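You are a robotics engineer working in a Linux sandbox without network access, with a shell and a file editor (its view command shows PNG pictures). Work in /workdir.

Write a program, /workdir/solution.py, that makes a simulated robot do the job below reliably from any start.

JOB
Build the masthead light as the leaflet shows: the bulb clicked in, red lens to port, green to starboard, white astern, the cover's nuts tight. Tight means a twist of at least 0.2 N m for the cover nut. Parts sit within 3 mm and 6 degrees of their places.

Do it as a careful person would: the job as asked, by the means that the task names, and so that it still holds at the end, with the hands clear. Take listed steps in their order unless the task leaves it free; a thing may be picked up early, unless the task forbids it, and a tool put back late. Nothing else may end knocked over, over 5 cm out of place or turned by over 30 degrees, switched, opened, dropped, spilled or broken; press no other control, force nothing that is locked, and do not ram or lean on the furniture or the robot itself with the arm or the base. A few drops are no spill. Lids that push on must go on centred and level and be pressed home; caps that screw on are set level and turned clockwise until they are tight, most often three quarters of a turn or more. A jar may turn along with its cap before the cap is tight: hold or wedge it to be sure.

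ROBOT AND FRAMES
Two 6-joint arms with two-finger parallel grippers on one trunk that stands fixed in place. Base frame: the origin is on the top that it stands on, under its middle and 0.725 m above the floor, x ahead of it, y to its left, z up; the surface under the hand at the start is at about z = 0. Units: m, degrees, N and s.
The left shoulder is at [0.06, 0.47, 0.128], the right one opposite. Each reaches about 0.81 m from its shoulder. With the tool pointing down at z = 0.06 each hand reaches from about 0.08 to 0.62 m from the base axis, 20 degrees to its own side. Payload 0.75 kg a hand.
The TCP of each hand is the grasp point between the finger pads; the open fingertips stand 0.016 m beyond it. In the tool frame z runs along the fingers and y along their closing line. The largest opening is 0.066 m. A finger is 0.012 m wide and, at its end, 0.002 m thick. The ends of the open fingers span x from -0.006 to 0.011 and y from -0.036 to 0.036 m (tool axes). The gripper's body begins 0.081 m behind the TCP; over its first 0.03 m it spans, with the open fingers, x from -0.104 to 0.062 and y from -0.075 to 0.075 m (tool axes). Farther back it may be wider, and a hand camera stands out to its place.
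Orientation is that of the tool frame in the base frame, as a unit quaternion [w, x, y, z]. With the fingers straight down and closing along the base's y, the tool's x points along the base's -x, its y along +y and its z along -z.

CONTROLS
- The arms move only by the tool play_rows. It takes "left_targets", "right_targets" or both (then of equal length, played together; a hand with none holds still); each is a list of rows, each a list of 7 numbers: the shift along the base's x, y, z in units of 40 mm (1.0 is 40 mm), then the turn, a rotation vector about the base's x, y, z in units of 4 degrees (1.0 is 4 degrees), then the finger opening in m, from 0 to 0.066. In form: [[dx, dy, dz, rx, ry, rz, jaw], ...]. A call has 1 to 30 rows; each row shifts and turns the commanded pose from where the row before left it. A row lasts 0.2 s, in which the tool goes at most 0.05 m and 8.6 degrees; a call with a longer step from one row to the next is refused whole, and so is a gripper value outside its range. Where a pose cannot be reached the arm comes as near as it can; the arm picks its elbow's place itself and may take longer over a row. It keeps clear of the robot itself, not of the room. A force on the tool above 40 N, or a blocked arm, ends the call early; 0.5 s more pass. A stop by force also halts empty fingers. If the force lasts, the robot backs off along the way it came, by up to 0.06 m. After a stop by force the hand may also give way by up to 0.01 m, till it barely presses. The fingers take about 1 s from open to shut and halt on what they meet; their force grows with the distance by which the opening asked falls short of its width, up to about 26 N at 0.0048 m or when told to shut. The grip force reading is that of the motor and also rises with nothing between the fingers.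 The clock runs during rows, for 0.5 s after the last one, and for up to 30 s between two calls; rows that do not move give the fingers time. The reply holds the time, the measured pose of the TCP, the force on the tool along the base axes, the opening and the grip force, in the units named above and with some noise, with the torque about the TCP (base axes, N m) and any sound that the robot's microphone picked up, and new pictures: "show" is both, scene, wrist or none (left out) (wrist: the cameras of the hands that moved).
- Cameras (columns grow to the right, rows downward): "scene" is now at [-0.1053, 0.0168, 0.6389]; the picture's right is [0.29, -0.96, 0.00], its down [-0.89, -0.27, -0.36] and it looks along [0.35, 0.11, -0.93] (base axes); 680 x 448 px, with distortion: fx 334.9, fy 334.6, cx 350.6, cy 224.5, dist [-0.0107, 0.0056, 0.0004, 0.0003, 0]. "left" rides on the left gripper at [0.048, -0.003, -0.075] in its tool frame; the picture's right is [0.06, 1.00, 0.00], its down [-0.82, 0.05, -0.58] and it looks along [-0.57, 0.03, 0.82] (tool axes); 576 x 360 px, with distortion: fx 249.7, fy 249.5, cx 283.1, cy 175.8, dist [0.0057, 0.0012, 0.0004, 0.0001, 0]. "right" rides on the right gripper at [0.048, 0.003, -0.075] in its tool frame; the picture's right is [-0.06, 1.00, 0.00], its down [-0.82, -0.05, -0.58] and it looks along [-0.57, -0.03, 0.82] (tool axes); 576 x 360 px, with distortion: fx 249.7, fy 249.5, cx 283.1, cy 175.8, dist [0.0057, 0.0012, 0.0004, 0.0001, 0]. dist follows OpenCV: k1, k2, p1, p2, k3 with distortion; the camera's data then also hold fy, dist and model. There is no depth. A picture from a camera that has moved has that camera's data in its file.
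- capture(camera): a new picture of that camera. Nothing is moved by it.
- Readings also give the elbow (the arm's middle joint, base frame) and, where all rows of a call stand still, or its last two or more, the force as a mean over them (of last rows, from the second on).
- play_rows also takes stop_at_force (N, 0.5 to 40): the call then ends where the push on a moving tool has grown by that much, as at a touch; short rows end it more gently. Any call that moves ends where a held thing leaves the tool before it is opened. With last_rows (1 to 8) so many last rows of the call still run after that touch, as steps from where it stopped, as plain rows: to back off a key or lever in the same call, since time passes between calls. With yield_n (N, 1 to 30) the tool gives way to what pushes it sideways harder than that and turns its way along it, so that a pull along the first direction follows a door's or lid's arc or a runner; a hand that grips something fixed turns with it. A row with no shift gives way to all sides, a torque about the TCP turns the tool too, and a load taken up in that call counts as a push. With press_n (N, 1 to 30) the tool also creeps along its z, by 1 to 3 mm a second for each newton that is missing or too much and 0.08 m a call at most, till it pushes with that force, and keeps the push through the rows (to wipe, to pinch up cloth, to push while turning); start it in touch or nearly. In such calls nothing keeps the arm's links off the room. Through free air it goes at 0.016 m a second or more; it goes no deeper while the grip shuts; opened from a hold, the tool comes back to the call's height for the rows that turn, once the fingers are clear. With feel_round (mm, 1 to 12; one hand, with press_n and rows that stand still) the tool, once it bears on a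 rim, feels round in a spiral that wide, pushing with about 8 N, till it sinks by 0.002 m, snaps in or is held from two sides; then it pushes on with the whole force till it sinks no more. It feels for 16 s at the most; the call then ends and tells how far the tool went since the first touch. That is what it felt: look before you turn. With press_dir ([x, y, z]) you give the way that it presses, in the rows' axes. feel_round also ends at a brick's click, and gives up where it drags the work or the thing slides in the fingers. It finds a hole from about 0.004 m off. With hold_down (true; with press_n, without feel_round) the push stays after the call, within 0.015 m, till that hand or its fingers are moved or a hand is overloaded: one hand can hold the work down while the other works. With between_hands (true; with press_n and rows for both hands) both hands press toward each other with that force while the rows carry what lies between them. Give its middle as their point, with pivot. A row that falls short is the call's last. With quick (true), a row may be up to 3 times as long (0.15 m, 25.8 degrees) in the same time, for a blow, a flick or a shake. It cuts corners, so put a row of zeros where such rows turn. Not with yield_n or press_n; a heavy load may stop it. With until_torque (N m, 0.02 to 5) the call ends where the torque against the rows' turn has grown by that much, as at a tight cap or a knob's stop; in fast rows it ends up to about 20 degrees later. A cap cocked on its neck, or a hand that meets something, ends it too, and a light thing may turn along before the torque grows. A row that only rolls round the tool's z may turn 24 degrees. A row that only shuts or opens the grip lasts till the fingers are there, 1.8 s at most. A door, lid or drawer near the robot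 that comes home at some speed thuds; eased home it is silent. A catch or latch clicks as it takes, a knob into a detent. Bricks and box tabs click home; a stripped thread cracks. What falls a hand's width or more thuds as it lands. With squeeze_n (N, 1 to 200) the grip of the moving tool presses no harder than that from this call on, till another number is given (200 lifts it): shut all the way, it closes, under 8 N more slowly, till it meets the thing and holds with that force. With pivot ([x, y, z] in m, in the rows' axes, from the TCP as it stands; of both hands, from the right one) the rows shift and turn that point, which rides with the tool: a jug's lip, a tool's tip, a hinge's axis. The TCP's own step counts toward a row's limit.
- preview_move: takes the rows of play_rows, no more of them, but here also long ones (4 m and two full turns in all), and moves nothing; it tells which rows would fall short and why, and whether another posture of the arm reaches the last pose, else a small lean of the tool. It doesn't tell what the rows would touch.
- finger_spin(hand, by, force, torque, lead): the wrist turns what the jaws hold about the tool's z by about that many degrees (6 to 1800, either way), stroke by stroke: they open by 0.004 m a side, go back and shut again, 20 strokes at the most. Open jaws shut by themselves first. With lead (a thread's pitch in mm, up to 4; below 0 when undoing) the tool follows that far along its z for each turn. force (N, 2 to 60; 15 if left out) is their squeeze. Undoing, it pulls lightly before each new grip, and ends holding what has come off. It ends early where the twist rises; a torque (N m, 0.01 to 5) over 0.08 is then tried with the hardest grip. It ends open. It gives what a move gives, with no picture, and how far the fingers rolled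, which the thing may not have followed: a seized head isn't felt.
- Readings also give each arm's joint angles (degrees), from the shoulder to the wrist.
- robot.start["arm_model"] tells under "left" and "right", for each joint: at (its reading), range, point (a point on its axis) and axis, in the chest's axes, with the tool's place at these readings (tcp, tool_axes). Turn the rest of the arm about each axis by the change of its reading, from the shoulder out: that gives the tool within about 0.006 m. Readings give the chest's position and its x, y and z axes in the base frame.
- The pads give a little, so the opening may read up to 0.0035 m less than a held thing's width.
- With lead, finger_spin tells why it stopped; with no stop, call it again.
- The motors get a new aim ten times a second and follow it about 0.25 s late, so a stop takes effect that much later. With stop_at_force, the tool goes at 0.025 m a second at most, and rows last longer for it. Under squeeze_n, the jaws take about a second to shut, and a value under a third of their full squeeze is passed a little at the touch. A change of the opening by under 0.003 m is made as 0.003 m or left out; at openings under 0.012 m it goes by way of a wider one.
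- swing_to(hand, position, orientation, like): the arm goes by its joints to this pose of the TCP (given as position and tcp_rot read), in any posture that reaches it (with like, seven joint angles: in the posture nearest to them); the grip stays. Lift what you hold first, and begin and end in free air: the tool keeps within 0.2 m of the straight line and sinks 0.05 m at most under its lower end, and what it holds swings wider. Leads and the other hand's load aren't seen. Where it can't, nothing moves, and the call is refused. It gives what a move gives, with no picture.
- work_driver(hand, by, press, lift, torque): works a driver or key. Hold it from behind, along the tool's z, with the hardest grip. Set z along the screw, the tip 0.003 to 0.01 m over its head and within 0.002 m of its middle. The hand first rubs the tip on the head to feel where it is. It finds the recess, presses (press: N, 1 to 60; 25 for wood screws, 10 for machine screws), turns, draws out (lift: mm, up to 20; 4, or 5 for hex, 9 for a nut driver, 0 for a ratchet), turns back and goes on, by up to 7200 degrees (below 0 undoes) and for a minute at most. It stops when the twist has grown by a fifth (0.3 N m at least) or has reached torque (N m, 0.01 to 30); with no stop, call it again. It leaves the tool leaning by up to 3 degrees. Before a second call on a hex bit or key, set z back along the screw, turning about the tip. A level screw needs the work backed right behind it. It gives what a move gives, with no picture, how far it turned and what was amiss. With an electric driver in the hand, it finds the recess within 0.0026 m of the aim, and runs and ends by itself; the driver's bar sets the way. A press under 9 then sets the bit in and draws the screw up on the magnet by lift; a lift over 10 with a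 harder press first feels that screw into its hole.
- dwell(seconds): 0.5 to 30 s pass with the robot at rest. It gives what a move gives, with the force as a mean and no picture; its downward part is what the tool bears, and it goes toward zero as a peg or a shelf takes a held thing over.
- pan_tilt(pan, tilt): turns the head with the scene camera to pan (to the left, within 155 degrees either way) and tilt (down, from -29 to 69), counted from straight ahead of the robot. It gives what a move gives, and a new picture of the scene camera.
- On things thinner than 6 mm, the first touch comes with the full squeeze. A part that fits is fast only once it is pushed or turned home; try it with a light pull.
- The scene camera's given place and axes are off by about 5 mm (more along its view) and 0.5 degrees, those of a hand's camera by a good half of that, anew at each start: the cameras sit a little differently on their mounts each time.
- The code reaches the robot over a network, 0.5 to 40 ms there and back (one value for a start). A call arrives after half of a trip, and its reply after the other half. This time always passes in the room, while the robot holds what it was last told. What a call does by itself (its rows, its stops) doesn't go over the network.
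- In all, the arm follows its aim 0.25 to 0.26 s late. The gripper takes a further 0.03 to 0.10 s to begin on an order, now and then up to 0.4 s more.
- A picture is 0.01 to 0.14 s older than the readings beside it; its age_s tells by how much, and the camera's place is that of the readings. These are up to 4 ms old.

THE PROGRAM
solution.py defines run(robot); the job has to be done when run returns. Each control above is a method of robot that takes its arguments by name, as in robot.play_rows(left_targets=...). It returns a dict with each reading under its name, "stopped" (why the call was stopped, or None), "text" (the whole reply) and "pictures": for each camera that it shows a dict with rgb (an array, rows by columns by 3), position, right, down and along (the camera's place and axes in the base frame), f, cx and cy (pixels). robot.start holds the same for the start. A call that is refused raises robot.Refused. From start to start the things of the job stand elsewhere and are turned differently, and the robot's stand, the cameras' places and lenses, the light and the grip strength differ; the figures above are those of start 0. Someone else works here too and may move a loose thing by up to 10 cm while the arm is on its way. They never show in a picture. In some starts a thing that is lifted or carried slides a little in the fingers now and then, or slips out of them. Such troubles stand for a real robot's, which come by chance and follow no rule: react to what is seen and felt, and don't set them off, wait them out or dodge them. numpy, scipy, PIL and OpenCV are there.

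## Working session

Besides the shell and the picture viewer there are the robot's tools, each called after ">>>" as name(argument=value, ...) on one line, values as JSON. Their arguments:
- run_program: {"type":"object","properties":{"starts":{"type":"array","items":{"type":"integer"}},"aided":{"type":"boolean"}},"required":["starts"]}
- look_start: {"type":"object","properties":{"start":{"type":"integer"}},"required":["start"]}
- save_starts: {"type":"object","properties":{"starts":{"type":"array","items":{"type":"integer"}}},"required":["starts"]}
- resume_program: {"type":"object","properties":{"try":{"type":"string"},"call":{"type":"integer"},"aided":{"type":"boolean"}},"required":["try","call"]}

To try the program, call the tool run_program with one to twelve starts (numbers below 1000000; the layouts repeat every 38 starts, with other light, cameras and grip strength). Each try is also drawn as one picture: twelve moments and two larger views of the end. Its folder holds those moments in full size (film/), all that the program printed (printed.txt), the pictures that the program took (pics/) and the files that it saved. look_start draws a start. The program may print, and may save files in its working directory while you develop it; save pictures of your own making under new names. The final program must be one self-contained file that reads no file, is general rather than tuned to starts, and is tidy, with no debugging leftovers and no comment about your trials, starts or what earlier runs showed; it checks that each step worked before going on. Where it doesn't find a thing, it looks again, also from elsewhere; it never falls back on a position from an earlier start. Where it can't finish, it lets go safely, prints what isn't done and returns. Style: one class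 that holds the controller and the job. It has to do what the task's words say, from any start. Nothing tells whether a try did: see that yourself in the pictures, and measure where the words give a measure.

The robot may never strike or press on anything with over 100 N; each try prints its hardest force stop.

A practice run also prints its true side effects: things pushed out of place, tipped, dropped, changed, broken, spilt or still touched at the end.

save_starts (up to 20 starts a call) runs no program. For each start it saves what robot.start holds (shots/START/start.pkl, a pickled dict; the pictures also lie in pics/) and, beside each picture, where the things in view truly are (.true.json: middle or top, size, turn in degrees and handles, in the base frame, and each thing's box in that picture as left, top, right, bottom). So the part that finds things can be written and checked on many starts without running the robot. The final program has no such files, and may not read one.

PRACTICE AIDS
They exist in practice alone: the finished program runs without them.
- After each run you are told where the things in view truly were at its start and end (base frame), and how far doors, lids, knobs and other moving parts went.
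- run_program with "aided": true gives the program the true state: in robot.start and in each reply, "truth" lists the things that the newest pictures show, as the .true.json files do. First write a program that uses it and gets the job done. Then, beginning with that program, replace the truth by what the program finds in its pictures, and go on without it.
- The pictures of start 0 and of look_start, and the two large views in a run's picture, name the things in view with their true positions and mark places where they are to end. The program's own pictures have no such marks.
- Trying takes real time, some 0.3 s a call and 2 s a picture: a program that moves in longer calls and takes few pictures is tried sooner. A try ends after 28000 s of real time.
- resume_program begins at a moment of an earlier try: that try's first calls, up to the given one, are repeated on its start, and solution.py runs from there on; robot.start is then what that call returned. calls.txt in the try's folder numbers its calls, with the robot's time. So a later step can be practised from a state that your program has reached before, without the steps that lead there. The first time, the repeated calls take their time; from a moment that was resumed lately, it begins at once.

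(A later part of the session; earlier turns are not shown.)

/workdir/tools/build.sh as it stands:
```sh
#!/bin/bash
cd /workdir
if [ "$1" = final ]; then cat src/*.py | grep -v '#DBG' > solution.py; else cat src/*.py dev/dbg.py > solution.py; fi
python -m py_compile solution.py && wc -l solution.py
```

```bash
cd /workdir; cat src/c_vision.py src/d_arm.py
```

```text
# -------------------------------------------------------------------- vision
# A plan is a picture redrawn on a grid in the table's plane.

CELL = 0.002
CORNER = np.array([-0.06, -0.56])
GRID = np.dstack(np.meshgrid(CORNER[0] + CELL * np.arange(400),
                             CORNER[1] + CELL * np.arange(610), 0.0))


def project(picture, points):
    local = apply(inv(picture.pose), points)
    x, y = (local[..., i] / np.maximum(local[..., 2], 1e-3) for i in (0, 1))
    k1, k2, p1, p2 = picture.distortion[:4]
    square = np.minimum(x * x + y * y, 4)
    gain = 1 + k1 * square + k2 * square ** 2 + 2 * p1 * y + 2 * p2 * x
    bent = np.stack([x * gain + p2 * square, y * gain + p1 * square], -1)
    return bent * picture.focal + picture.centre


def sample(image, pixels):
    return cv2.remap(image, pixels.astype(np.float32), None, cv2.INTER_LINEAR,
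                     borderMode=cv2.BORDER_REPLICATE)


def finger_section(z):
    """Half width and thickness of a finger at a height in the tool frame."""
    taper = min(0.47 * (0.016 - z), 0.03)
    return 0.006 + taper, 0.003 + taper


def in_sight(picture, points):
    """Which points lie inside the picture and not behind a finger."""
    pixels = project(picture, points)
    seen = np.all((pixels > 3) & (pixels < np.array(picture.image.shape[1::-1]) - 4), -1)
    if picture.arm:
        eye = picture.arm.camera[:3, 3]
        rays = apply(picture.arm.camera @ inv(picture.pose), points[seen]) - eye
        free = np.ones(len(rays), bool)
        for z in np.linspace(0.018, -0.06, 20):
            share = (z - eye[2]) / np.maximum(rays[:, 2], 1e-6)
            x, y = (eye[:2] + share[:, None] * rays[:, :2]).T
            half, thick = finger_section(z)
            depth = abs(y) - picture.width / 2
            free &= (share > 1) | (abs(x - PAD_X) > half + MM) | (depth < 0) | (depth > thick + MM)
        seen[seen] = free
    return seen


def to_cells(points):
    return (points[..., :2] - CORNER) / CELL


def cast(picture, points):
    """Where the camera sees points against the table."""
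    eye = picture.pose[:3, 3]
    return eye + (points - eye) * eye[2] / np.maximum(eye[2] - points[..., 2:], 0.01)


def draw(solids, size=GRID.shape[:2]):
    """Mask of convex solids whose corners are given in cells."""
    mask = np.zeros(size, np.uint8)
    for corners in solids:
        cv2.fillConvexPoly(mask, cv2.convexHull(np.round(corners.reshape(-1, 2) * 16).astype(np.int32)), 1, shift=4)
    return mask


def silhouette(picture, part):
    return draw([to_cells(cast(picture, apply(part.pose, solid))) for solid in part.kind.solids]) > 0


def distance_to(mask):
    return cv2.distanceTransform((~mask).view(np.uint8), cv2.DIST_L2, 5) * CELL


def thick_parts(mask, radius):
    """What is left of a mask where a disc fits into it."""
    return distance_to(distance_to(~mask) > radius) <= radius


def disc(radius):
    return cv2.getStructuringElement(cv2.MORPH_ELLIPSE, (2 * round(radius / CELL) + 1,) * 2)


def blur(image, sigma):
    return cv2.GaussianBlur(image.astype(np.float32), (0, 0), sigma)


def make_plan(picture):
    """Colour maps of a picture, relative to the table's own colour."""
    seen = in_sight(picture, GRID)
    red, green, blue = cv2.split(sample(blur(picture.image, 0.5), project(picture, GRID)))
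    level = (red + green + blue) / 3
    table = seen & (blue - red >= np.percentile((blue - red)[seen], 60))
    warm, lime = (tone - np.median(tone[table]) for tone in (red - blue, green - (red + blue) / 2))
    level -= np.median(level[table])
    plain = ramp(warm, 0.10, 0.21)
    maps = {"warm": warm, "plain": plain, "bright": level / 0.8, "dark": -level / 0.3,
            "white": plain * ramp(level, 0.05, 0.35), "yellow": 4 * ramp(warm, 0.30, 0.50) * (lime > 0),
            "red": ramp(red - green, 0.25, 0.55), "green": ramp(lime, 0.10, 0.30) * (green > red)}
    return Record(picture=picture, seen=seen, maps=maps, covered=blur(plain + maps["green"], 1) > 0.7)


def match(plan, kind, rest, near, reach):
    """Best score and pose of a part, turned as given, within reach of a point."""
    where = shift(*near) @ rest
    steps = round(reach / CELL)
    score = 1.0
    for colour, solids in kind.cues:
        rims = [to_cells(cast(plan.picture, apply(where, solid))) for solid in solids]
        low = np.floor(np.hstack(rims).min((0, 1))) - 4
        size = (np.ceil(np.hstack(rims).max((0, 1))) - low + 5).astype(int)
        fine = draw([(rim - low) * 3 + 1 for rim in rims], size[::-1] * 3).astype(np.float32)
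        inside = cv2.resize(fine, size, interpolation=cv2.INTER_AREA)
        outside = cv2.dilate(inside, disc(0.006)) - inside
        window = [cv2.getRectSubPix(image, size + 2 * steps, low + (size - 1) / 2)
                  for image in (plan.maps[colour], plan.seen.view(np.uint8))]
        values, seen = window[0], window[1].astype(np.float32)
        means, shares = [], []
        for mask in (inside, outside):
            shares.append(cv2.matchTemplate(seen, mask / mask.sum(), cv2.TM_CCORR))
            means.append(cv2.matchTemplate(values * seen, mask / mask.sum(), cv2.TM_CCORR)
                         / np.maximum(shares[-1], 1e-3))
        score *= np.tanh(1.5 * np.maximum(means[0] - means[1], 0)) * ramp(np.minimum(*shares), 0.15, 0.7)
    row, column = np.unravel_index(score.argmax(), score.shape)
    return (score.max() ** (1 / len(kind.cues)),
            shift((column - steps) * CELL, (row - steps) * CELL) @ where)


def locate(plan, kind, near, reach):
    """The best sighting of a part near a point, in any of its resting poses."""
    found = []
    for index, rest in enumerate(kind.rests):
        symmetric = kind.round and abs(rest[2, 2]) > 0.99
        spot, span, yaws = near, reach, around(1 if symmetric else 18)
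        for spread in (10, 6, 2):
            tries = [(*match(plan, kind, about_z(yaw) @ rest, spot, span), yaw) for yaw in yaws]
            score, where, yaw = max(tries, key=lambda entry: entry[0])
            spot, span = (where @ inv(rest))[:2, 3], 0.01
            yaws = [yaw] if symmetric else yaw + np.arange(-2, 3) * spread * DEG
        found.append(Record(kind=kind, rest=index, pose=where, spot=spot, score=score))
    return max(found, key=lambda part: part.score - 0.03 * bool(part.rest))


def detect(plan, kind, least):
    """Sightings of a kind of part anywhere in a plan, best first."""
    colour = plan.maps[kind.cues[0][0]] * plan.seen
    sigma = 0.45 * kind.radius / CELL
    blobs = blur(colour, sigma) - blur(colour, 2 * sigma)
    peaks = (blobs == ndimage.maximum_filter(blobs, round(1.5 * kind.radius / CELL))) & (blobs > max(0.02, 0.25 * blobs.max()))
    seeds = GRID[peaks][np.argsort(-blobs[peaks])][:25 if kind is NUT else 12 if kind.radius > 0.05 else 4]
    found = []
    for part in sorted((locate(plan, kind, seed[:2], 0.02 + kind.radius / 2) for seed in seeds),
                       key=lambda part: -part.score):
        if part.score > least and all(norm(part.spot - other.spot) > 0.02 for other in found):
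            found.append(part)
    return found


def visible_edges(solids, eye):
    """The ends of those edges of solids that face an eye."""
    edges = []
    for low, high in solids:
        ahead = np.roll(low, -1, 0) - low
        facing = np.sum(np.cross(ahead, UP) * (eye - low), 1) > 0
        edges.append(np.stack([high, high + ahead], 1)[facing | (eye[2] > high[0, 2])])
        if high[0, 2] > low[0, 2]:
            edges.append(np.stack([low, low + ahead], 1)[facing | (eye[2] < low[0, 2])])
            edges.append(np.stack([low, high], 1)[facing != np.roll(facing, 1)])
    return np.vstack(edges)


def edge_gaps(picture, edges, where, pivot, span):
    """For points along edges: pixels to the nearest edge in the picture, that
    edge's strength, and how the pixels change when the pose is nudged about a pivot."""
    counts = np.ceil(norm(edges[:, 1] - edges[:, 0], axis=1) / (2 * MM)).astype(int)
    shares = np.concatenate([(np.arange(count) + 0.5) / count for count in counts])
    ends = np.repeat(apply(where, edges), counts, 0)
    along = ends[:, 1] - ends[:, 0]
    points = ends[:, 0] + shares[:, None] * along
    pixels = project(picture, points)
    normals = (project(picture, points + 0.01 * along) - pixels)[:, ::-1] * (1, -1)
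    normals /= norm(normals, axis=1, keepdims=True) + 1e-12
    slopes = np.array([np.sum((project(picture, apply(pivot @ nudge(step) @ inv(pivot), points)) - pixels) * normals, 1)
                       for step in 1e-5 * np.eye(6)]).T / 1e-5
    steps = np.arange(-round(4 * span) - 4, round(4 * span) + 5) / 2
    across = pixels[:, None] + steps[:, None] * normals[:, None]
    profile = sum(sample(picture.image, across + side * normals[:, None, ::-1] * (1, -1)) for side in (-1, 0, 1)) / 3
    strength = 2 * norm(ndimage.gaussian_filter1d(profile, 1.2, axis=1, order=1), axis=2)
    before, middle, after = strength[:, :-2], strength[:, 1:-1], strength[:, 2:]
    merit = (middle >= np.maximum(before, after)) * middle * np.exp(-0.5 * (steps[1:-1] / span) ** 2)
    best = np.arange(len(points)), merit.argmax(1)
    fraction = (before - after)[best] / np.minimum((before - 2 * middle + after)[best], -1e-6) / 4
    seen = in_sight(picture, points)
    return (steps[1:-1][best[1]] + fraction)[seen], ramp(middle[best], 0.02, 0.08)[seen], slopes[seen]


def fit(pictures, edges_from, where, pivot, doubt, span):
    """Nudges a pose till its edges lie on those in the pictures.

    edges_from gives the edges that an eye sees, doubt the expected size of the
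    nudge in the pivot's axes, span that of the gaps in pixels. Returns the pose
    and the share of the edges that were found.
    """
    scaled = np.zeros(6)
    for reach in np.r_[np.geomspace(span, 1.2, 7), 1.2]:
        now = pivot @ nudge(scaled * doubt) @ inv(pivot) @ where
        found = [edge_gaps(picture, edges_from(apply(inv(now), picture.pose[:3, 3])), now, pivot, reach)
                 for picture in pictures]
        gaps, strength, slopes = (np.concatenate(column) for column in zip(*found))
        slopes = slopes * doubt
        for _ in range(4):
            weight = strength / (1 + (gaps / (0.6 * reach)) ** 2) ** 2 / reach ** 2
            step = np.linalg.solve(slopes.T * weight @ slopes + np.eye(6), slopes.T * weight @ gaps - scaled)
            scaled, gaps = scaled + step, gaps - slopes @ step
    return pivot @ nudge(scaled * doubt) @ inv(pivot) @ where, np.sum(strength * (abs(gaps) < 1)) / max(len(gaps), 20)

# ----------------------------------------------------------------------- arm

UPPER_ARM = np.array([0.0595, 0.0, 0.3])
FOREARM = 0.3
HAND = 0.1997
REACH = 0.598  # of the wrist from the shoulder, the elbow still a little bent
JOINT_LOW = np.array([-170, -100, 5, -80, 12, -165]) * DEG
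JOINT_HIGH = np.array([170, 67, 170, 80, 120, 165]) * DEG


def make_arm(side):
    """An arm's state: sag and play model its joints' droop and friction."""
    sign = -1 if side == "left" else 1
    return Record(side=side, signs=np.array([sign, 1, 1, sign, 1, sign]),
                  shoulder=shift(0.06, -sign * 0.47, 0.128), offsets=np.zeros(6), foot=np.eye(4),
                  sag=np.array([0, 0, 0.5, 0, 0, 0]) * DEG, play=np.array([0.12, 0.1, 0.38, 0.12, 0.2, 0.15]) * DEG,
                  calibrated=False, jaw=0.066, load=None)


def forward(arm, joints):
    """Tool pose as the robot reckons it from its joint angles."""
    q = joints * arm.signs
    return (arm.shoulder @ about_z(q[0]) @ about_y(q[1]) @ pose((0, q[2], 0), UPPER_ARM)
            @ pose(q[3] * UP, FOREARM * UP) @ about_y(q[4]) @ pose(q[5] * UP, HAND * UP))


def backward(arm, tools):
    """Inverse of forward for one or many poses; out of reach, the arm is stretched."""
    x, y, z = (tools[..., :3, 3] - HAND * tools[..., :3, 2] - arm.shoulder[:3, 3]).T
    upper, crank = norm(UPPER_ARM), np.arctan2(UPPER_ARM[0], UPPER_ARM[2])
    bend = np.arccos(np.clip((x * x + y * y + z * z - upper ** 2 - FOREARM ** 2) / (2 * upper * FOREARM), -1, 1))
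    waist = np.arctan2(y, x)
    lift = np.arctan2(np.hypot(x, y), z) - np.arctan2(FOREARM * np.sin(bend), upper + FOREARM * np.cos(bend))
    rest = Rotation.from_euler("ZY", np.stack([waist, lift + bend], -1)).inv().as_matrix() @ tools[..., :3, :3]
    return arm.signs * np.stack([waist, lift - crank, bend + crank, np.arctan2(rest[..., 1, 2], rest[..., 0, 2]),
                                 tilt(rest), np.arctan2(rest[..., 2, 1], -rest[..., 2, 0])], -1)


def true_pose(arm, joints):
    return arm.foot @ forward(arm, joints + arm.offsets)


def joints_for(arm, tool):
    return backward(arm, inv(arm.foot) @ tool) - arm.offsets


def stretch(arm, tools):
    """Distance from the shoulder to the wrist."""
    return norm(tools[..., :3, 3] - HAND * tools[..., :3, 2] - (arm.foot @ arm.shoulder)[:3, 3], axis=-1)


def bearing_of(arm, place):
    return np.arctan2(place[1] - arm.shoulder[1, 3], place[0] - arm.shoulder[0, 3])


def pointing_down(arm, place, roll=0.0, lean=0.0):
    """Tool pose at a place, pointing outward by lean and rolled about its own axis."""
    return shift(*place) @ about_z(bearing_of(arm, place)) @ about_y(np.pi - lean) @ about_z(roll)


def within_reach(arm, tool, reach=REACH):
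    """The tool's pose, pointed outward as far as it takes to get there."""
    lean = Rotation.from_rotvec(0.5 * DEG * -about_z(bearing_of(arm, tool[:3, 3]))[:3, 1]).as_matrix()
    tool = tool.copy()
    for _ in range(140):
        if stretch(arm, tool) < reach and joints_for(arm, tool)[4] < JOINT_HIGH[4]:
            break
        tool[:3, :3] = lean @ tool[:3, :3]
    return tool


# --------------------------------------------------------------- calibration

def doubts(shifts, turns):
    """Expected size of a pose's error, from mm and degrees."""
    return np.r_[np.ones(3) * shifts * MM, np.ones(3) * turns * DEG]


# Errors of the joints, of the camera's mount and of the arm's foot.
ARM_DOUBT = np.r_[np.array([1, 1, 1, 2, 4, 4]) * DEG, doubts(0.3, 0.3), doubts((15, 15, 4), (0.4, 0.4, 0))]
FINGER_EDGES = np.array([[(8.8, 3.4, 14), (15.8, 17.55, -20)], [(-1.87, 0.2, 14), (-19.5, 5.1, -35)],
                         [(7, 0.05, 15.95), (-2, 0.05, 15.95)]]) * MM


def camera_on_hand(arm, pictures):
    """The camera's pose on the tool, from the fingers' outline in its pictures."""
    average = Record(**vars(pictures[0]))
    average.image = np.mean([picture.image for picture in pictures], 0)
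    average.pose, average.arm = np.eye(4), None
    finger = FINGER_EDGES + (0, average.width / 2, 0)
    return inv(fit([average], lambda eye: np.r_[finger, finger * (1, -1, 1)],
                   inv(arm.told_camera), np.eye(4), doubts(3, 0.3), 16)[0])


def table_texture(picture, light):
    """The mottling of the bare table in a picture's plan; zero elsewhere."""
    plan = make_plan(picture)
    bare = distance_to(~plan.seen | plan.covered | silhouette(picture, light)) > 0.006
    near, wide = (blur(plan.maps["warm"] * bare, sigma) / (blur(bare, sigma) + 1e-6) for sigma in (0.8, 4))
    return np.clip(near - wide, -0.04, 0.04) * bare


def pair_up(first, second, half, reach):
    """Places of the same patches of table in two textures; sizes in cells."""
    size = 2 * half + 1
    shared = cv2.blur(((first != 0) & (second != 0)).astype(np.float32), (size, size)) > 0.75
    pairs = []
    for y, x in (np.argwhere(shared[::half, ::half]) * half).tolist():
        score = cv2.matchTemplate(cv2.getRectSubPix(second, (size + 2 * reach,) * 2, (x, y)),
                                  cv2.getRectSubPix(first, (size, size), (x, y)), cv2.TM_CCORR_NORMED)
        _, best, _, (i, j) = cv2.minMaxLoc(score)
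        if best > 0.6 and 0 < min(i, j) and max(i, j) < 2 * reach:
            before, after = np.array([[score[j, i + side], score[j + side, i]] for side in (-1, 1)])
            peak = (i, j) + 0.5 * (before - after) / (before + after - 2 * best - 1e-9)
            pairs.append([GRID[y, x], GRID[y, x] + np.r_[peak - reach, 0] * CELL])
    return np.reshape(pairs, (-1, 2, 3))


def adjust(arm, views, pairs, scene_pose, scene_doubt):
    """Fits an arm's errors and the views' poses so that paired places coincide.

    The last view is the scene's. Returns how many pairs agree in each view.
    """
    index = np.repeat(list(pairs), [len(places) for places in pairs.values()], axis=0)
    start = np.array([view.pose for view in views])[index]
    rays = np.einsum("npji,npj->npi", start[..., :3, :3], np.vstack(list(pairs.values())) - start[..., :3, 3])

    def poses(errors):
        arm.offsets = errors[:6]
        arm.foot = arm.shoulder @ nudge(errors[12:18]) @ inv(arm.shoulder)
        camera = nudge(errors[6:12]) @ arm.camera
        cameras = [true_pose(arm, view.joints) @ camera for view in views[:-1]] + [scene_pose]
        return np.array([view @ nudge(own) for view, own in zip(cameras, errors[18:].reshape(-1, 6))])

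    def gaps(errors):
        cameras = poses(errors)[index]
        sight = np.einsum("npij,npj->npi", cameras[..., :3, :3], rays)
        places = cameras[..., :2, 3] - sight[..., :2] * cameras[..., 2:3, 3] / sight[..., 2:]
        return (places[:, 0] - places[:, 1]) / (0.002 * norm(cameras[..., 2:3, 3], axis=1))

    doubt = np.r_[ARM_DOUBT, np.tile(doubts(0.15, 0.03), len(views) - 1), scene_doubt]
    scaled, unit = np.zeros(len(doubt)), np.eye(len(doubt))
    for tolerance in (30, 10, 3, 1.5, 1.5):
        gap = gaps(scaled * doubt)
        weight = 1 / np.sqrt(1 + (norm(gap, axis=1, keepdims=True) / tolerance) ** 2)
        slopes = np.array([((gaps((scaled + 1e-3 * step) * doubt) - gap) * weight).ravel() / 1e-3 for step in unit])
        scaled -= np.linalg.solve(slopes @ slopes.T + unit, slopes @ (gap * weight).ravel() + scaled)
    errors = scaled * doubt
    agree = norm(gaps(errors), axis=1) < 2
    for view, fitted in zip(views, poses(errors)):
        view.pose = fitted
    arm.camera = nudge(errors[6:12]) @ arm.camera
    arm.dbg = (errors, np.sqrt(np.diag(inv(slopes @ slopes.T + unit))) * doubt, np.median(norm(gap, axis=1)))  #DBG
    return np.bincount(index[agree].ravel(), minlength=len(views))


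def calibrate(arm, pictures, scene, scene_doubt, light):
    """Finds an arm's errors from pictures of the table; tells whether it could."""
    views, scene_pose = pictures + [scene], scene.pose
    camera = camera_on_hand(arm, pictures)
    for half, reach in ((16, 28), (10, 3)):
        arm.camera = camera
        textures = [table_texture(view, light) for view in views]
        pairs = {(i, j): pair_up(textures[i], textures[j], half, reach)
                 for i, j in combinations(range(len(views)), 2)}
        counts = adjust(arm, views, pairs, scene_pose, scene_doubt)
        say("cal", arm.side, counts, "median %.2f" % arm.dbg[2], "\n   ", arm.dbg[0][:18] / np.r_[[DEG] * 6, UNIT, UNIT], "\n   ", arm.dbg[1][:18] / np.r_[[DEG] * 6, UNIT, UNIT])  #DBG
    return np.median(counts) > 40 and counts[-1] > 20
```

```bash
cd /workdir; cat src/e_plan.py; cat dev/dbg.py
```

```text
# ------------------------------------------------------------------ planning

MARGINS = np.array([0.002, 0.006, 0.012, 0.022])
MARGIN_COSTS = np.array([np.inf, 3.0, 0.7, 0.2])
STEP_COST = 2.0


def from_point(x, y):
    return np.hypot(GRID[..., 0] - x, GRID[..., 1] - y)


def robot_heights(arms):
    """Height map of the camera's post and the arms' feet."""
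    post = np.hypot(np.maximum(GRID[..., 0], 0), GRID[..., 1])
    heights = np.maximum(0.06 * (post < 0.056), 0.6 * (post < 0.03))
    for arm in arms:
        distance = from_point(*arm.shoulder[:2, 3])
        heights = np.maximum.reduce([heights, 0.025 * (distance < 0.115), 0.17 * (distance < 0.07)])
    return heights


def furniture_heights(plan, light):
    """Height map of what is too large to be a part: the leaflet, pots and blocks."""
    unknown = plan.seen & plan.covered
    backdrop = thick_parts(unknown & (GRID[..., 0] > light.pose[0, 3]), 0.05)
    backdrop = ndimage.grey_closing(backdrop, (80, 1))
    slope = np.minimum(2.0 * CELL * np.cumsum(backdrop, 1), 0.275)
    clutter = thick_parts(unknown, 0.021) & ~backdrop
    wooden = blur(plan.maps["warm"], 3) > 0.45
    return np.maximum(slope, clutter * np.where(distance_to(wooden) < 0.01, 0.015, 0.085))


def with_parts(heights, parts):
    for part in parts:
        for solid in part.kind.solids:
            corners = apply(part.pose, solid)
            heights = np.maximum(heights, draw([to_cells(corners)]) * corners[..., 2].max())
    return heights


def widened(heights):
    """The height map grown by each of the margins; the table itself isn't raised."""
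    grown = np.dstack([cv2.dilate(heights.astype(np.float32), disc(margin)) for margin in MARGINS])
    return np.where(grown > 0, grown + MARGINS / 2, 0.001)


def hand_points(opening):
    """Points on the fingers, their rail, the camera, the bracket and the wrist."""
    points = []
    for z in np.linspace(0.016, -0.064, 11):
        half, thick = finger_section(z)
        points += [(PAD_X + x, side * (opening / 2 + y), z)
                   for x in np.linspace(-half, half, 4) for y in (0, thick) for side in (-1, 1)]
    for x0, x1, half, z in ((-22, 22, 75, -68), (22, 62, 12, -68), (-100, -60, 25, -92),
                            (-118, -60, 25, -115), (-35, 35, 35, -150), (-35, 35, 35, -220)):
        points += [(x * MM, y * MM, z * MM) for x in np.linspace(x0, x1, 3)
                   for y in np.linspace(-half, half, 2 + half // 8)]
    return np.array(points)


def grasp_costs(arm, kind, where, obstacles):
    """How awkward each grasp of a part is for an arm; infinite if impossible."""
    tools = where @ kind.grasps
    joints, length = joints_for(arm, tools), stretch(arm, tools)
    possible = (np.all((joints > JOINT_LOW) & (joints < JOINT_HIGH), 1) & (length < REACH)
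                & (abs(tools[:, 2, 1]) < 0.1) & (tools[:, 2, 2] < -0.4))
    points = hand_points(kind.opening) @ tools[possible, :3, :3].swapaxes(1, 2) + tools[possible, None, :3, 3]
    cells = np.clip(np.round(to_cells(points)).astype(int), 0, np.array(GRID.shape[1::-1]) - 1)
    touches = np.any(obstacles[cells[..., 1], cells[..., 0]] > points[..., 2:], 1)
    costs = np.full(len(tools), np.inf)
    costs[possible] = np.where(touches, MARGIN_COSTS, 0).sum(1)
    return (costs + 0.8 * (np.pi - tilt(tools)) + 0.04 * abs(joints[:, 5]) + 0.3 * abs(joints[:, 3])
            + 1.5 * ramp(length, 0.57, REACH) ** 2 + 10 * norm(kind.grasps[:, :2, 3], axis=1))


def plan_leg(arms, part, seat, heights, spots):
    """The first leg of the cheapest way that takes a part to its seat by the first arm.

    Returns the cost, the arm, the grasp and the pose on the table that the leg
    ends in, which is None if it ends in the seat.
    """
    kind, obstacles = part.kind, widened(heights)
    roll = abs(joints_for(arms[0], seat @ kind.grasps)[:, 5])
    seating = np.full((len(arms), 1, len(roll)), np.inf)
    seating[0] = np.where(kind.final & (roll < JOINT_HIGH[5] - 8 * DEG), 0.04 * roll * (not kind.round), np.inf)
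    first = np.array([grasp_costs(arm, kind, part.pose, obstacles) for arm in arms])[:, None]
    stops, onward = [], seating
    if spots and np.min(first + seating) > STEP_COST:
        stops = [shift(*spot) @ about_z(yaw) @ rest for spot in spots for rest in kind.rests for yaw in around(12)]
        costs = np.array([[grasp_costs(arm, kind, stop, obstacles) for stop in stops] for arm in arms])
        for _ in range(3):
            remaining = np.min(costs + onward.min(1, keepdims=True), (0, 2), keepdims=True) + STEP_COST
            onward = np.hstack([seating, costs + remaining])
    total = first + onward
    arm, stop, grasp = np.unravel_index(total.argmin(), total.shape)
    return Record(cost=total.min(), part=part, arm=arms[arm], grasp=kind.grasps[grasp], stop=([None] + stops)[stop])


# ---- development only
import pickle, time, traceback
np.set_printoptions(precision=2, suppress=True, linewidth=250)
UNIT = np.repeat([MM, DEG], 3)
D = Record(calls=0, reply={}, lines=[], fits=[], log=[], job=None, clock=0, truth=[])
def P(T):
    if T is None: return None
    return '(%.1f %.1f %.1f y%.1f t%.1f)' % (*T[:3, 3] / MM, np.arctan2(T[1, 0], T[0, 0]) / DEG, tilt(T) / DEG)
def say(*a):
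    D.lines.append('%4d %5.0f ' % (D.calls, D.clock) + ' '.join(str(x) for x in a))
    with open('trace.txt', 'a') as f: f.write(D.lines[-1] + '\n')
def truth(part):
    c = [t for t in D.truth if t['name'].endswith(part.kind.name)]
    if not c: return 'T none'
    t = min(c, key=lambda t: norm(np.array(t['centre']) - part.pose[:3, 3]))
    return 'T %s y%s t%s foot %s' % ([round(v * 1e3) for v in t['centre']], t['yaw'], t['tilt'], t['foot_top_z'][0])
def show(pictures, kind, where, result, pivot, doubt, span):
    D.fits.append(dict(call=D.calls, kind=kind.name, where=where, result=result, pivot=pivot, doubt=doubt, span=span, truth=D.truth,
                       pictures=[{k: (Record(camera=v.camera, side=v.side) if k == 'arm' else v) for k, v in vars(p).items() if k != 'image'} for p in pictures]))
class Spy:
    def __init__(self, robot): self.r = robot; self.start = robot.start; self.Refused = robot.Refused
    def __getattr__(self, name):
        def call(**kw):
            r = getattr(self.r, name)(**kw); D.calls += 1; D.clock = r.get('clock', D.clock); D.truth = r.get('truth', [])
            D.log.append((name, kw, {k: ({c: {a: b for a, b in p.items() if a != 'rgb'} for c, p in v.items()} if k == 'pictures' else v) for k, v in r.items()}))
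            if r.get('heard'): say('HEARD', r['heard'])
            if r.get('stopped') and 'until_torque' not in kw: say('STOPPED', r['stopped'][:150])
            return r
        return call
def run(robot):
    job = MastheadLight(Spy(robot))
    try: job.run()
    except Exception: print(traceback.format_exc()[-1500:])
    finally:
        say('cpu', time.process_time())
        pickle.dump(dict(start=robot.start, log=D.log, fits=D.fits, light=job.light and job.light.pose, head=job.head,
                         arms=[{k: v for k, v in vars(a).items() if k != 'load'} for a in job.arms]), open('dbg.pkl', 'wb'))
```

```bash
cd /workdir; cat src/f_job.py
```

```text
# ------------------------------------------------------------------- the job

CRUISE = 0.19  # height of the TCP at which any load passes over the light
LOOK = 0.09    # least height of the TCP for a first look at a part
OPEN = 0.066
STROKE = 150 * DEG  # the wrist turns a nut from minus this to plus this


class MastheadLight:
    """The controller of both arms and the job. A mishap raises RuntimeError."""

    def __init__(self, robot):
        self.robot = robot
        self.arms = [make_arm("left"), make_arm("right")]
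        self.reply = {}
        self.note(robot.start)
        for arm in self.arms:
            arm.told_camera = inv(forward(arm, arm.joints)) @ self.told_pose(robot.start["pictures"][arm.side])
            arm.camera = arm.told_camera
        self.head = np.eye(4)
        self.light = None
        self.loose, self.fitted, self.phantoms = [], [], []
        self.fixtures = self.hidden = None

    # Readings and pictures

    def note(self, reply):
        self.reply = reply
        for arm in self.arms:
            w, x, y, z = reply[arm.side + "_tcp_rot"]
            arm.joints = backward(arm, pose(Rotation.from_quat([x, y, z, w]).as_rotvec(),
                                            reply[arm.side + "_position"]))
            arm.width = reply[arm.side + "_grip_width"]

    @staticmethod
    def tool(arm):
        return true_pose(arm, arm.joints)

    @staticmethod
    def told_pose(shot):
        axes = np.array([shot["right"], shot["down"], shot["along"]]).T
        return pose(Rotation.from_matrix(axes).as_rotvec(), shot["position"])

    def capture(self, arm=None):
        """A picture from an arm's camera, or else from the scene camera."""
        camera = arm.side if arm else "scene"
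        shot = self.robot.capture(camera=camera)["pictures"][camera]
        picture = Record(arm=arm, image=np.log(shot["rgb"].astype(np.float32) + 12), distortion=shot["dist"],
                         focal=np.array([shot["f"], shot["fy"]]), centre=np.array([shot["cx"], shot["cy"]]) - 0.5)
        if arm:
            picture.joints, picture.width = backward(arm, self.told_pose(shot) @ inv(arm.told_camera)), arm.width
            picture.pose = true_pose(arm, picture.joints) @ arm.camera
        else:
            picture.pose = self.told_pose(shot) @ self.head
        return picture

    # Motion

    def take_command(self, arm, rise):
        """Raises the hand to a pose that the following rows can count from."""
        arm.command = shift(z=rise) @ forward(arm, arm.joints)
        x, y, z, w = Rotation.from_matrix(arm.command[:3, :3]).as_quat()
        self.note(self.robot.swing_to(hand=arm.side, position=arm.command[:3, 3].tolist(), orientation=[w, x, y, z],
                                      like=self.reply[arm.side + "_joint angles"]))

    def play(self, arm, commands, **options):
        """Commands poses, one a row; tells whether all of them were played."""
        for first in range(0, len(commands), 30):
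            chunk = commands[first:first + 30]
            rows = [[*(difference(after, before) / np.repeat([0.04, 4 * DEG], 3)).tolist(), arm.jaw]
                    for before, after in zip([arm.command] + chunk, chunk)]
            self.note(self.robot.play_rows(**{arm.side + "_targets": rows}, **options))
            arm.command = chunk[-1]
            if self.reply["stopped"]:
                arm.command = forward(arm, arm.joints)
                return False
        return True

    def move(self, arm, goal, step=0.035, push=0.0):
        """Moves in a straight line, aiming past the joints' sag and friction.

        push is a downward force in N. Returns the way each joint last went.
        """
        start, first = self.tool(arm), arm.joints
        last = joints_for(arm, goal)
        change = last - first
        turn = max(abs(change[5] - change[0]) + abs(change[3]), norm(difference(goal, start)[3:]))
        count = int(max(norm(goal[:3, 3] - start[:3, 3]) / step, turn / (6.5 * DEG))) + 1
        reach = max(REACH, stretch(arm, goal), stretch(arm, start)) + 1e-4
        commands, before = [arm.command], first
        for share in np.arange(1, count + 1) / count:
            tool = true_pose(arm, first + share * change)
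            tool[:3, 3] = start[:3, 3] + share * (goal[:3, 3] - start[:3, 3])
            joints = joints_for(arm, within_reach(arm, tool, reach))
            way, before = np.clip((joints - before) * count / (0.08 * DEG), -1, 1), joints
            lever = norm(tool[:2, 3] - arm.shoulder[:2, 3])
            aim = joints - arm.sag + way * arm.play
            aim[1] += lever * ((1.2 * way[1] - 2.0) * DEG + push / 265)
            aim[2] += (lever - apply(about_y(joints[1]), UPPER_ARM)[0]) * push / 227
            jump = difference(forward(arm, aim), commands[-1])
            pieces = int(max(norm(jump[:3]) / 0.048, norm(jump[3:]) / (8.3 * DEG))) + 1
            for _ in range(pieces):
                place = commands[-1][:3, 3]
                commands.append(shift(*place) @ nudge(jump / pieces) @ shift(*-place) @ commands[-1])
        if not self.play(arm, commands[1:] + commands[-1:]):
            raise RuntimeError(self.reply["stopped"])
        return way

    def settle(self, arm, goal, tolerance=0.4 * MM, tries=5, step=0.035):
        """Moves to a pose in free air till it is there, learning sag and play."""
        for attempt in range(tries):
            way = self.move(arm, goal, step)
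            error = np.clip(arm.joints - joints_for(arm, goal), -0.6 * DEG, 0.6 * DEG)
            arm.sag = arm.sag + error * (0.5 if attempt else 0.3)
            if attempt:
                arm.play = np.clip(arm.play - 0.4 * way * error, 0, 0.6 * DEG)
            miss = difference(goal, self.tool(arm))
            if max(norm(miss[:2]), abs(miss[2]) / 3, 0.05 * norm(miss[3:])) < tolerance:
                break
        say('settle', attempt + 1, miss[:3] / MM, miss[3:] / DEG)  #DBG

    def set_jaw(self, arm, jaw):
        arm.jaw = jaw
        self.play(arm, [arm.command] * 3)

    def above(self, arm, tool, height):
        return within_reach(arm, shift(z=max(height - tool[2, 3], 0)) @ tool)

    def rise(self, arm, height=CRUISE):
        if self.tool(arm)[2, 3] < height - 0.025:
            self.move(arm, within_reach(arm, shift(z=0.022) @ self.tool(arm), 0.604), 0.012)
            self.move(arm, self.above(arm, self.tool(arm), height))

    def travel(self, arm, goal, height=CRUISE):
        """Goes up, across and down to a pose; the hand turns well clear of the post."""
        self.rise(arm, height)
        over = self.above(arm, goal, height)
        for end in (self.tool(arm), over):
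            if norm(end[:2, 3]) < 0.16:
                self.move(arm, within_reach(arm, shift(0.16 - end[0, 3]) @ end))
        self.move(arm, over)
        if goal[2, 3] < height:
            self.move(arm, within_reach(arm, goal))

    def park(self, arm):
        home = pointing_down(arm, (0.3, arm.shoulder[1, 3], 0.28))
        if norm(difference(home, self.tool(arm))[:3]) > 0.03:
            self.travel(arm, home)

    # Finding things

    def find_light(self):
        for pan, head_tilt in ((5, 63), (25, 55), (-20, 55)):
            self.note(self.robot.pan_tilt(pan=pan, tilt=head_tilt))
            found = detect(make_plan(self.capture()), LIGHT, 0.4)
            if found:
                return found[0]
        raise RuntimeError("the light's base is not in sight")

    def calibrate(self, arm, place):
        """Calibrates an arm with pictures from over a place and from nearer by."""
        scene = self.capture()
        scene_doubt = doubts(0.5, 0.05) if any(other.calibrated for other in self.arms) else doubts(7, 0.7)
        nearer = arm.shoulder[:2, 3] + arc(0.32, bearing_of(arm, place))[0]
        pictures = []
        self.set_jaw(arm, OPEN)
        for twist in (0, 12, -12):
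            views = [(nearer, 0.15, roll, lean)
                     for roll, lean in ((100, -22), (100, 18), (0, 18), (0, -22), (-100, -22), (-100, 18))]
            views += [(place, 0.17, roll, 0) for roll in range(-150, 151, 60)]
            for spot, height, roll, lean in views:
                goal = pointing_down(arm, (*spot, height), (roll + twist) * DEG, lean * DEG)
                self.travel(arm, goal, height if pictures else CRUISE)
                pictures.append(self.capture(arm))
            if calibrate(arm, pictures, scene, scene_doubt, self.light):
                arm.calibrated = True
                return pictures, scene
        raise RuntimeError(f"the {arm.side} arm could not be calibrated")

    def prepare(self):
        """Finds the light, chooses the arm that builds and measures the light with it."""
        for arm in self.arms:
            self.take_command(arm, 0.005)
            self.park(arm)
        self.light = self.find_light()
        self.arms.sort(key=lambda arm: norm(self.light.spot - arm.shoulder[:2, 3]))
        told = self.told_pose(self.reply["pictures"]["scene"])
        pictures, scene = self.calibrate(self.arms[0], self.light.spot)
        self.head = inv(told) @ scene.pose
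        self.light = locate(make_plan(scene), LIGHT, self.light.spot, 0.03)
        self.light.pose, support = self.measure(pictures[-6:], LIGHT, self.light.pose, self.light.pose, doubts(3, (0, 0, 2)), 6)
        say('light', support, P(self.light.pose))  #DBG
        if support < 0.4:
            raise RuntimeError("the light's base could not be measured")

    @staticmethod
    def measure(pictures, kind, where, pivot, doubt, span):
        result = fit(pictures, lambda eye: visible_edges(kind.edges, eye), where, pivot, doubt, span)  #DBG
        show(pictures, kind, where, result, pivot, doubt, span)  #DBG
        return result  #DBG
        return fit(pictures, lambda eye: visible_edges(kind.edges, eye), where, pivot, doubt, span)

    def take_stock(self, picture):
        """Updates the loose parts from a picture; those that it cannot show are kept."""
        plan = make_plan(picture)
        robot = robot_heights(self.arms)

        def hide(parts):
            for part in parts:
                plan.seen &= distance_to(silhouette(picture, part)) > CELL

        hide([self.light] + self.fitted)
        for kind in (COVER, RED, GREEN, BULB, WHITE, NUT):
            wanted = sum(step[0] is kind for step in STEPS[len(self.fitted):])
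            found = [part for part in (detect(plan, kind, 0.5) if wanted else [])
                     if not any(other.kind is kind and norm(other.spot - part.spot) < 0.01 for other in self.phantoms)]
            found += [old for old in self.loose if old.kind is kind and plan.seen[silhouette(picture, old)].mean() < 0.9
                      and all(norm(old.spot - part.spot) > 0.02 for part in found)]
            found = sorted(found, key=lambda part: -part.score)
            if wanted: say('stock', kind.name, [(round(float(f.score), 2), f.rest, (f.spot / MM).round().tolist()) for f in found])  #DBG
            self.loose = [part for part in self.loose if part.kind is not kind] + found[:wanted]
            hide(found[:wanted])
            if kind is GREEN:
                fixtures = np.maximum(robot, furniture_heights(plan, self.light))
                plan.seen &= distance_to(fixtures > 0) > 2 * CELL
        if not picture.arm:
            self.fixtures, self.hidden = fixtures, ~plan.seen

    def find(self, kind):
        """The loose parts of a kind, seen by the scene camera or else by the hands."""
        for arm in self.arms:
            self.park(arm)
        self.take_stock(self.capture())
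        x, y = self.light.spot
        for spot in ((x + 0.09, y + 0.08), (x + 0.06, y - 0.03), (x - 0.1, y), (0.3, 0.45), (0.48, 0.4),
                     (0.14, 0.22), (0.42, -0.14), (0.3, -0.3), (0.16, -0.14)):
            if any(part.kind is kind for part in self.loose):
                break
            arm = min(self.arms, key=lambda arm: norm(spot - arm.shoulder[:2, 3]))
            self.call_up(arm)
            self.set_jaw(arm, OPEN)
            self.travel(arm, within_reach(arm, pointing_down(arm, (*spot, 0.24))))
            self.take_stock(self.capture(arm))
        found = [part for part in self.loose if part.kind is kind]
        if not found:
            self.phantoms.clear()
            raise RuntimeError(f"no {kind.name} is in sight")
        return found

    def call_up(self, arm):
        """Gets the other arm out of the way and this one calibrated."""
        for other in self.arms:
            if other is not arm:
                self.park(other)
        if not arm.calibrated:
            self.calibrate(arm, (0.28, 0.15 * arm.shoulder[1, 3]))

    def inspect(self, arm, part):
        """Measures a part on the table from close by; tells whether it is as expected."""
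        picture = self.capture(arm)
        seen = locate(make_plan(picture), part.kind, part.spot, 0.02)
        seen.pose, support = self.measure([picture], part.kind, seen.pose, shift(*seen.spot), doubts((3, 3, 0), (0, 0, 0 if part.kind.round and not seen.rest else 5)), 5)
        say('inspect', part.kind.name, 'score %.2f support %.2f rest' % (seen.score, support), seen.rest, P(seen.pose), truth(seen))  #DBG
        if seen.score < 0.35 or support < 0.4:
            self.loose = [other for other in self.loose if other is not part]
            self.phantoms.append(part)
            raise RuntimeError(f"the {part.kind.name} is not where it was seen")
        moved = difference(seen.pose, part.pose)
        vars(part).update(vars(seen))
        return norm(moved[:3]) < 0.008 and norm(moved[3:]) < 15 * DEG

    # Carrying

    def plan(self, part, seat):
        others = [other for other in self.loose if other is not part]
        heights = with_parts(self.fixtures, [self.light] + self.fitted + others)
        room = distance_to((heights > 0) | (self.hidden & (from_point(*part.spot) > 2 * part.kind.radius)))
        free = (room > part.kind.radius + 0.012) & (GRID[..., 0] > 0.08)
        crowding = 3 * np.maximum(part.kind.radius + 0.035 - room, 0)
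        side = np.sign(self.arms[0].shoulder[1, 3])
        spots = [GRID[free][np.argmin((from_point(x, side * y) + crowding)[free]), :2]
                 for x, y in ((0.14, 0.02), (0.16, -0.06), (0.18, 0.2), (0.36, 0.32)) if free.any()]
        return plan_leg(self.arms, part, seat, heights, spots)

    def pick(self, kind, seat):
        """Takes up a part for the next leg of its way; returns that leg."""
        leg = min((self.plan(part, seat) for part in self.find(kind)), key=lambda leg: leg.cost - 5 * leg.part.score)
        for _ in range(4):
            say('leg', kind.name, leg.arm.side, 'cost %.2f' % leg.cost, 'grasp', P(leg.part.pose @ leg.grasp), 'stop', P(leg.stop))  #DBG
            if np.isinf(leg.cost):
                self.phantoms.append(leg.part)
                break
            arm, part = leg.arm, leg.part
            self.call_up(arm)
            arm.jaw = kind.opening
            self.travel(arm, self.above(arm, part.pose @ leg.grasp, LOOK))
            if self.inspect(arm, part):
                self.settle(arm, within_reach(arm, shift(z=0.027) @ part.pose @ leg.grasp, 0.604), 0.8 * MM, 3)
                if self.inspect(arm, part):
                    self.grip(arm, part, leg.grasp)
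                    return leg
            leg = self.plan(part, seat)
        raise RuntimeError(f"the {kind.name} cannot be gripped where it is")

    def grip(self, arm, part, grasp):
        self.settle(arm, part.pose @ grasp, step=0.008)
        self.set_jaw(arm, 0.0)
        part.held = inv(self.tool(arm)) @ part.pose
        say('grip', arm.width, difference(part.held, inv(grasp)) / UNIT)  #DBG
        arm.load = part
        self.loose = [other for other in self.loose if other is not part]
        self.check_grip(arm)

    def check_grip(self, arm):
        if abs(arm.width - arm.load.kind.width) > 0.0025:
            raise RuntimeError(f"the {arm.load.kind.name} is not in the fingers")

    def look_at_load(self, arm):
        """Measures how the part sits in the fingers, where it may have slid."""
        self.check_grip(arm)
        part, picture = arm.load, self.capture(arm)
        tool = picture.pose @ inv(arm.camera)
        where, support = self.measure([picture], part.kind, tool @ part.held, tool @ shift(z=0.008), doubts((1.5, 0.7, 1.5), (0.7, 2, 2)), 6)
        say('load support %.2f' % support, difference(inv(tool) @ where, part.held) / UNIT, P(where), truth(Record(kind=part.kind, pose=where)))  #DBG
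        part.held = inv(tool) @ where

    def release(self, arm, opening):
        self.set_jaw(arm, opening)
        arm.load = None

    def put_down(self, arm, where):
        part = arm.load
        self.travel(arm, self.above(arm, where @ inv(part.held), LOOK))
        self.look_at_load(arm)
        tool = where @ inv(part.held)
        self.settle(arm, within_reach(arm, shift(z=0.006) @ tool, 0.604), MM, 3, 0.02)
        self.move(arm, tool, 0.003, push=1.5)
        say('put', difference(self.tool(arm), tool) / UNIT)  #DBG
        self.release(arm, part.kind.opening)
        part.pose, part.spot = where, where[:2, 3]
        self.loose.append(part)

    # Fitting

    def lower(self, arm, tool, height, floor=0.0):
        """Lowers the load toward a pose till it is stopped; returns the height left."""
        for level in np.linspace(height, floor, int((height - floor) / 0.004) + 2)[1:]:
            self.move(arm, shift(z=level) @ tool, 0.003)
            say('  lower', difference(self.tool(arm), tool) / UNIT, 'want %.1f' % (level / MM), self.reply[arm.side + '_ft_force'], self.reply.get('heard', ''))  #DBG
            if self.tool(arm)[2, 3] - tool[2, 3] > level + 0.004:
                break
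        else:
            self.move(arm, shift(z=floor - MM) @ tool, push=2.5)
            say('  pushed', difference(self.tool(arm), tool) / UNIT, self.reply[arm.side + '_ft_force'], self.reply.get('heard', ''))  #DBG
        return self.tool(arm)[2, 3] - tool[2, 3]

    def insert(self, arm, seat, floor, slack):
        """Brings the load down to floor over its seat, trying around it if it is stopped."""
        part = arm.load
        self.travel(arm, self.above(arm, seat @ inv(part.held), CRUISE))
        self.look_at_load(arm)
        self.settle(arm, within_reach(arm, shift(z=0.122 - seat[2, 3]) @ seat @ inv(part.held), 0.603), 0.6 * MM, 4, 0.015)
        for offset in np.r_[np.zeros((2, 2)), arc(1.2 * MM, around(6)), arc(2.2 * MM, around(6) + 0.5)]:
            self.look_at_load(arm)
            tool = shift(*offset) @ seat @ inv(part.held)
            self.settle(arm, within_reach(arm, shift(z=part.kind.entry) @ tool, 0.605), 0.35 * MM, 6, 0.006)
            if self.lower(arm, tool, part.kind.entry, floor) < floor + slack:
                return tool
            self.move(arm, within_reach(arm, shift(z=0.006) @ self.tool(arm), 0.605))
        raise RuntimeError(f"the {part.kind.name} does not go in")

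    def press_home(self, arm, tool):
        """Presses down harder and harder; tells whether something clicked."""
        for force in range(8, 30, 3):
            self.move(arm, shift(z=self.tool(arm)[2, 3] - tool[2, 3] - MM) @ tool, push=force)
            say('  press', force, difference(self.tool(arm), tool) / UNIT, self.reply[arm.side + '_ft_force'], self.reply.get('heard', ''))  #DBG
            if self.reply.get("heard"):
                self.move(arm, shift(z=self.tool(arm)[2, 3] - tool[2, 3]) @ tool)
                return True
        return False

    def roll(self, arm, angle, rate=23 * DEG, **options):
        """Turns the wrist to an angle, clockwise seen from above."""
        turn = angle - arm.signs[5] * arm.joints[5]
        shares = np.linspace(0, 1, int(abs(turn) / rate) + 2)[1:]
        return self.play(arm, [arm.command @ about_z(share * turn) for share in np.r_[shares, 1]], **options)

    def screw(self, arm, seat):
        """Runs the held nut down its stud in long strokes, then tightens it."""
        height, turned = arm.load.held[2, 3], 0.0
        while turned < 9 * 2 * np.pi:
            before = arm.joints[5]
            free = self.roll(arm, STROKE, until_torque=0.08)
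            turned += abs(arm.joints[5] - before)
            say('  stroke %.0f' % (turned / DEG), (self.tool(arm)[:3, 3] - seat[:3, 3]) / MM, self.reply[arm.side + '_ft_torque'], arm.width, self.reply['stopped'], truth(Record(kind=NUT, pose=seat)))  #DBG
            self.release(arm, 0.034)
            self.roll(arm, -STROKE if free else 0)
            left = max(0.006 - turned / (2 * np.pi) * MM, 0) if free else 0
            self.settle(arm, pointing_down(arm, seat[:3, 3] + (height + left) * UP, -STROKE if free else 0), 0.5 * MM, 4)
            if not free:
                break
            self.set_jaw(arm, 0.0)
        self.note(self.robot.finger_spin(hand=arm.side, by=200, force=30, torque=0.3, lead=1.0))
        say('  spin', self.reply['text'].split('head pan')[1], (self.tool(arm)[:3, 3] - seat[:3, 3]) / MM, truth(Record(kind=NUT, pose=seat)))  #DBG
        arm.jaw = NUT.opening
        self.take_command(arm, 0.02)

    def fit_part(self, kind, seat):
        arm = self.arms[0]
        if kind.round:
            aligned = pointing_down(arm, seat[:3, 3], -STROKE if kind is NUT else 0) @ arm.load.held
            seat = shift(*seat[:3, 3]) @ about_z(np.arctan2(aligned[1, 0], aligned[0, 0]))
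        if kind is BULB:
            self.press_home(arm, self.insert(arm, seat, 0.003, 0.006))
        elif kind is NUT:
            self.insert(arm, seat, 0.006, 0.0028)
            self.screw(arm, seat)
        else:
            self.insert(arm, seat, 0.0, 0.0035)
        self.release(arm, kind.width + 0.012)
        self.rise(arm, 0.16)
        self.set_jaw(arm, 0.05)
        where, support = self.measure([self.capture(arm)], kind, seat, seat, doubts(2, 2), 5)
        say('seated support %.2f' % support, difference(where, seat) / UNIT, truth(Record(kind=kind, pose=where)))  #DBG
        self.fitted.append(Record(kind=kind, pose=seat))

    def recover(self, arm):
        """After a mishap: empties the hand and lifts it clear."""
        if arm.load:
            self.release(arm, arm.load.kind.opening)
        self.rise(arm)

    def do_step(self, kind, seat):
        for _ in range(8):
            try:
                leg = self.pick(kind, seat)
                if leg.stop is None:
                    return self.fit_part(kind, seat)
                self.put_down(leg.arm, leg.stop)
            except RuntimeError as mishap:
                print(f"{kind.name}: {mishap}")
                say('MISHAP', mishap)  #DBG
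                for arm in self.arms:
                    self.recover(arm)
        raise RuntimeError(f"the {kind.name} could not be fitted")

    def run(self):
        try:
            self.prepare()
            for kind, seat in STEPS:
                self.do_step(kind, seat)
            print("The masthead light is built.")
        except (RuntimeError, self.robot.Refused) as reason:
            print(f"Stopped: {reason}. Not done:", ", ".join(kind.name for kind, _ in STEPS[len(self.fitted):]))
        for arm in self.arms:
            self.park(arm)


def run(robot):
    MastheadLight(robot).run()
```

```bash
cd /workdir; tools/build.sh
```

```text
1161 solution.py
```

>>> run_program(starts=[0,1], aided=true)

```text
start 0: the program ran to its end; ended at 482 s after 322 calls; force stops 0; side effects: none; picture: runs/011_start0/film.png
truly, at the start (base frame, m): red lens middle [0.094, 0.069, 0.025], turned 27.0 degrees; green lens middle [0.064, 0.22, 0.025], turned 53.0 degrees; white lens middle [0.244, 0.399, 0.025], turned 102.0 degrees; light cover middle [0.406, -0.097, 0.01], turned -91.0 degrees; led bulb middle [0.242, 0.307, 0.022], turned 91.0 degrees; cover nut middle [0.242, -0.129, 0.012], turned -42.0 degrees; cover nut middle [0.197, -0.256, 0.012], turned -164.0 degrees; cover nut middle [0.258, -0.065, 0.012], turned 110.0 degrees; leaflet middle [0.545, -0.62, 0.133], turned -90.0 degrees; bulb block middle [0.328, 0.42, 0.007], turned -90.0 degrees; catch pot middle [0.278, -0.58, 0.043], turned -90.0 degrees; liner cup middle [0.198, -0.42, 0.033], turned -90.0 degrees; leaflet middle [0.495, 0.232, 0.133], turned -90.0 degrees; pot lid middle [0.363, -0.78, 0.017], turned -90.0 degrees
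truly, at the end (base frame, m): red lens middle [0.101, 0.164, 0.009], turned 36.0 degrees; green lens middle [0.056, 0.235, 0.025], turned 64.0 degrees; white lens middle [0.244, 0.399, 0.025], turned 102.0 degrees; light cover middle [0.406, -0.097, 0.01], turned -91.0 degrees; led bulb middle [0.141, 0.009, 0.011], turned 80.0 degrees; cover nut middle [0.242, -0.129, 0.012], turned -42.0 degrees; cover nut middle [0.197, -0.256, 0.012], turned -164.0 degrees; cover nut middle [0.258, -0.065, 0.012], turned 110.0 degrees; liner cup middle [0.198, -0.42, 0.033], turned -90.0 degrees; catch pot middle [0.278, -0.58, 0.043], turned -90.0 degrees; leaflet middle [0.545, -0.62, 0.133], turned -90.0 degrees; bulb block middle [0.328, 0.42, 0.007], turned -90.0 degrees; pot lid middle [0.363, -0.78, 0.017], turned -90.0 degrees; rim seal middle [0.198, -0.78, 0.007], turned -90.0 degrees
red lens: the red lens is not where it was seen
red lens: the red lens is not where it was seen
red lens: the red lens is not where it was seen
red lens: no red lens is in sight
red lens: the red lens is not where it was seen
red lens: the red lens is not where it was seen
red lens: the red lens cannot be gripped where it is
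red lens: the red lens is not where it was seen
Stopped: the red lens could not be fitted. Not done: red lens, green lens, white lens, cover, nut, nut, nut

start 1: the program ran to its end; ended at 464 s after 260 calls; force stops 1, the hardest at 43 N; side effects: none; picture: runs/011_start1/film.png
truly, at the start (base frame, m): red lens middle [0.238, 0.504, 0.025], turned 73.0 degrees; green lens middle [0.477, 0.24, 0.025], turned 87.0 degrees; white lens middle [0.349, 0.253, 0.025], turned -180.0 degrees; light cover middle [0.45, -0.134, 0.01], turned 20.0 degrees; led bulb middle [0.452, 0.286, 0.022], turned 39.0 degrees; cover nut middle [0.219, 0.124, 0.012], turned -40.0 degrees; cover nut middle [0.179, -0.078, 0.012], turned 145.0 degrees; cover nut middle [0.192, 0.075, 0.012], turned -88.0 degrees; liner cup middle [0.298, -0.42, 0.033], turned -90.0 degrees; bulb block middle [0.428, 0.42, 0.007], turned -90.0 degrees; catch pot middle [0.378, -0.58, 0.043], turned -90.0 degrees; leaflet middle [0.645, -0.62, 0.133], turned -90.0 degrees; rim seal middle [0.298, -0.78, 0.007], turned -90.0 degrees
truly, at the end (base frame, m): red lens middle [0.233, -0.023, 0.009], turned -24.0 degrees; green lens middle [0.477, 0.24, 0.025], turned 87.0 degrees; white lens middle [0.349, 0.253, 0.025], turned -180.0 degrees; light cover middle [0.45, -0.134, 0.01], turned 20.0 degrees; led bulb middle [0.332, -0.5, 0.011], turned -100.0 degrees; cover nut middle [0.219, 0.124, 0.012], turned -40.0 degrees; cover nut middle [0.179, -0.078, 0.012], turned 145.0 degrees; cover nut middle [0.192, 0.075, 0.012], turned -88.0 degrees; liner cup middle [0.298, -0.42, 0.033], turned -90.0 degrees; bulb block middle [0.428, 0.42, 0.007], turned -90.0 degrees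; catch pot middle [0.378, -0.58, 0.043], turned -90.0 degrees; rim seal middle [0.298, -0.78, 0.007], turned -90.0 degrees; leaflet middle [0.645, -0.62, 0.133], turned -90.0 degrees; pot lid middle [0.463, -0.78, 0.017], turned -90.0 degrees
red lens: the red lens cannot be gripped where it is
red lens: stopped in row 5 (left hand): the force on the tool passed its limit at 43 N (the readings are from after the stop); the commanded pose is now the measured one
red lens: the red lens is not where it was seen
red lens: the red lens is not where it was seen
red lens: the red lens is not where it was seen
red lens: the red lens is not where it was seen
red lens: no red lens is in sight
red lens: the red lens is not where it was seen
Stopped: the red lens could not be fitted. Not done: red lens, green lens, white lens, cover, nut, nut, nut
```

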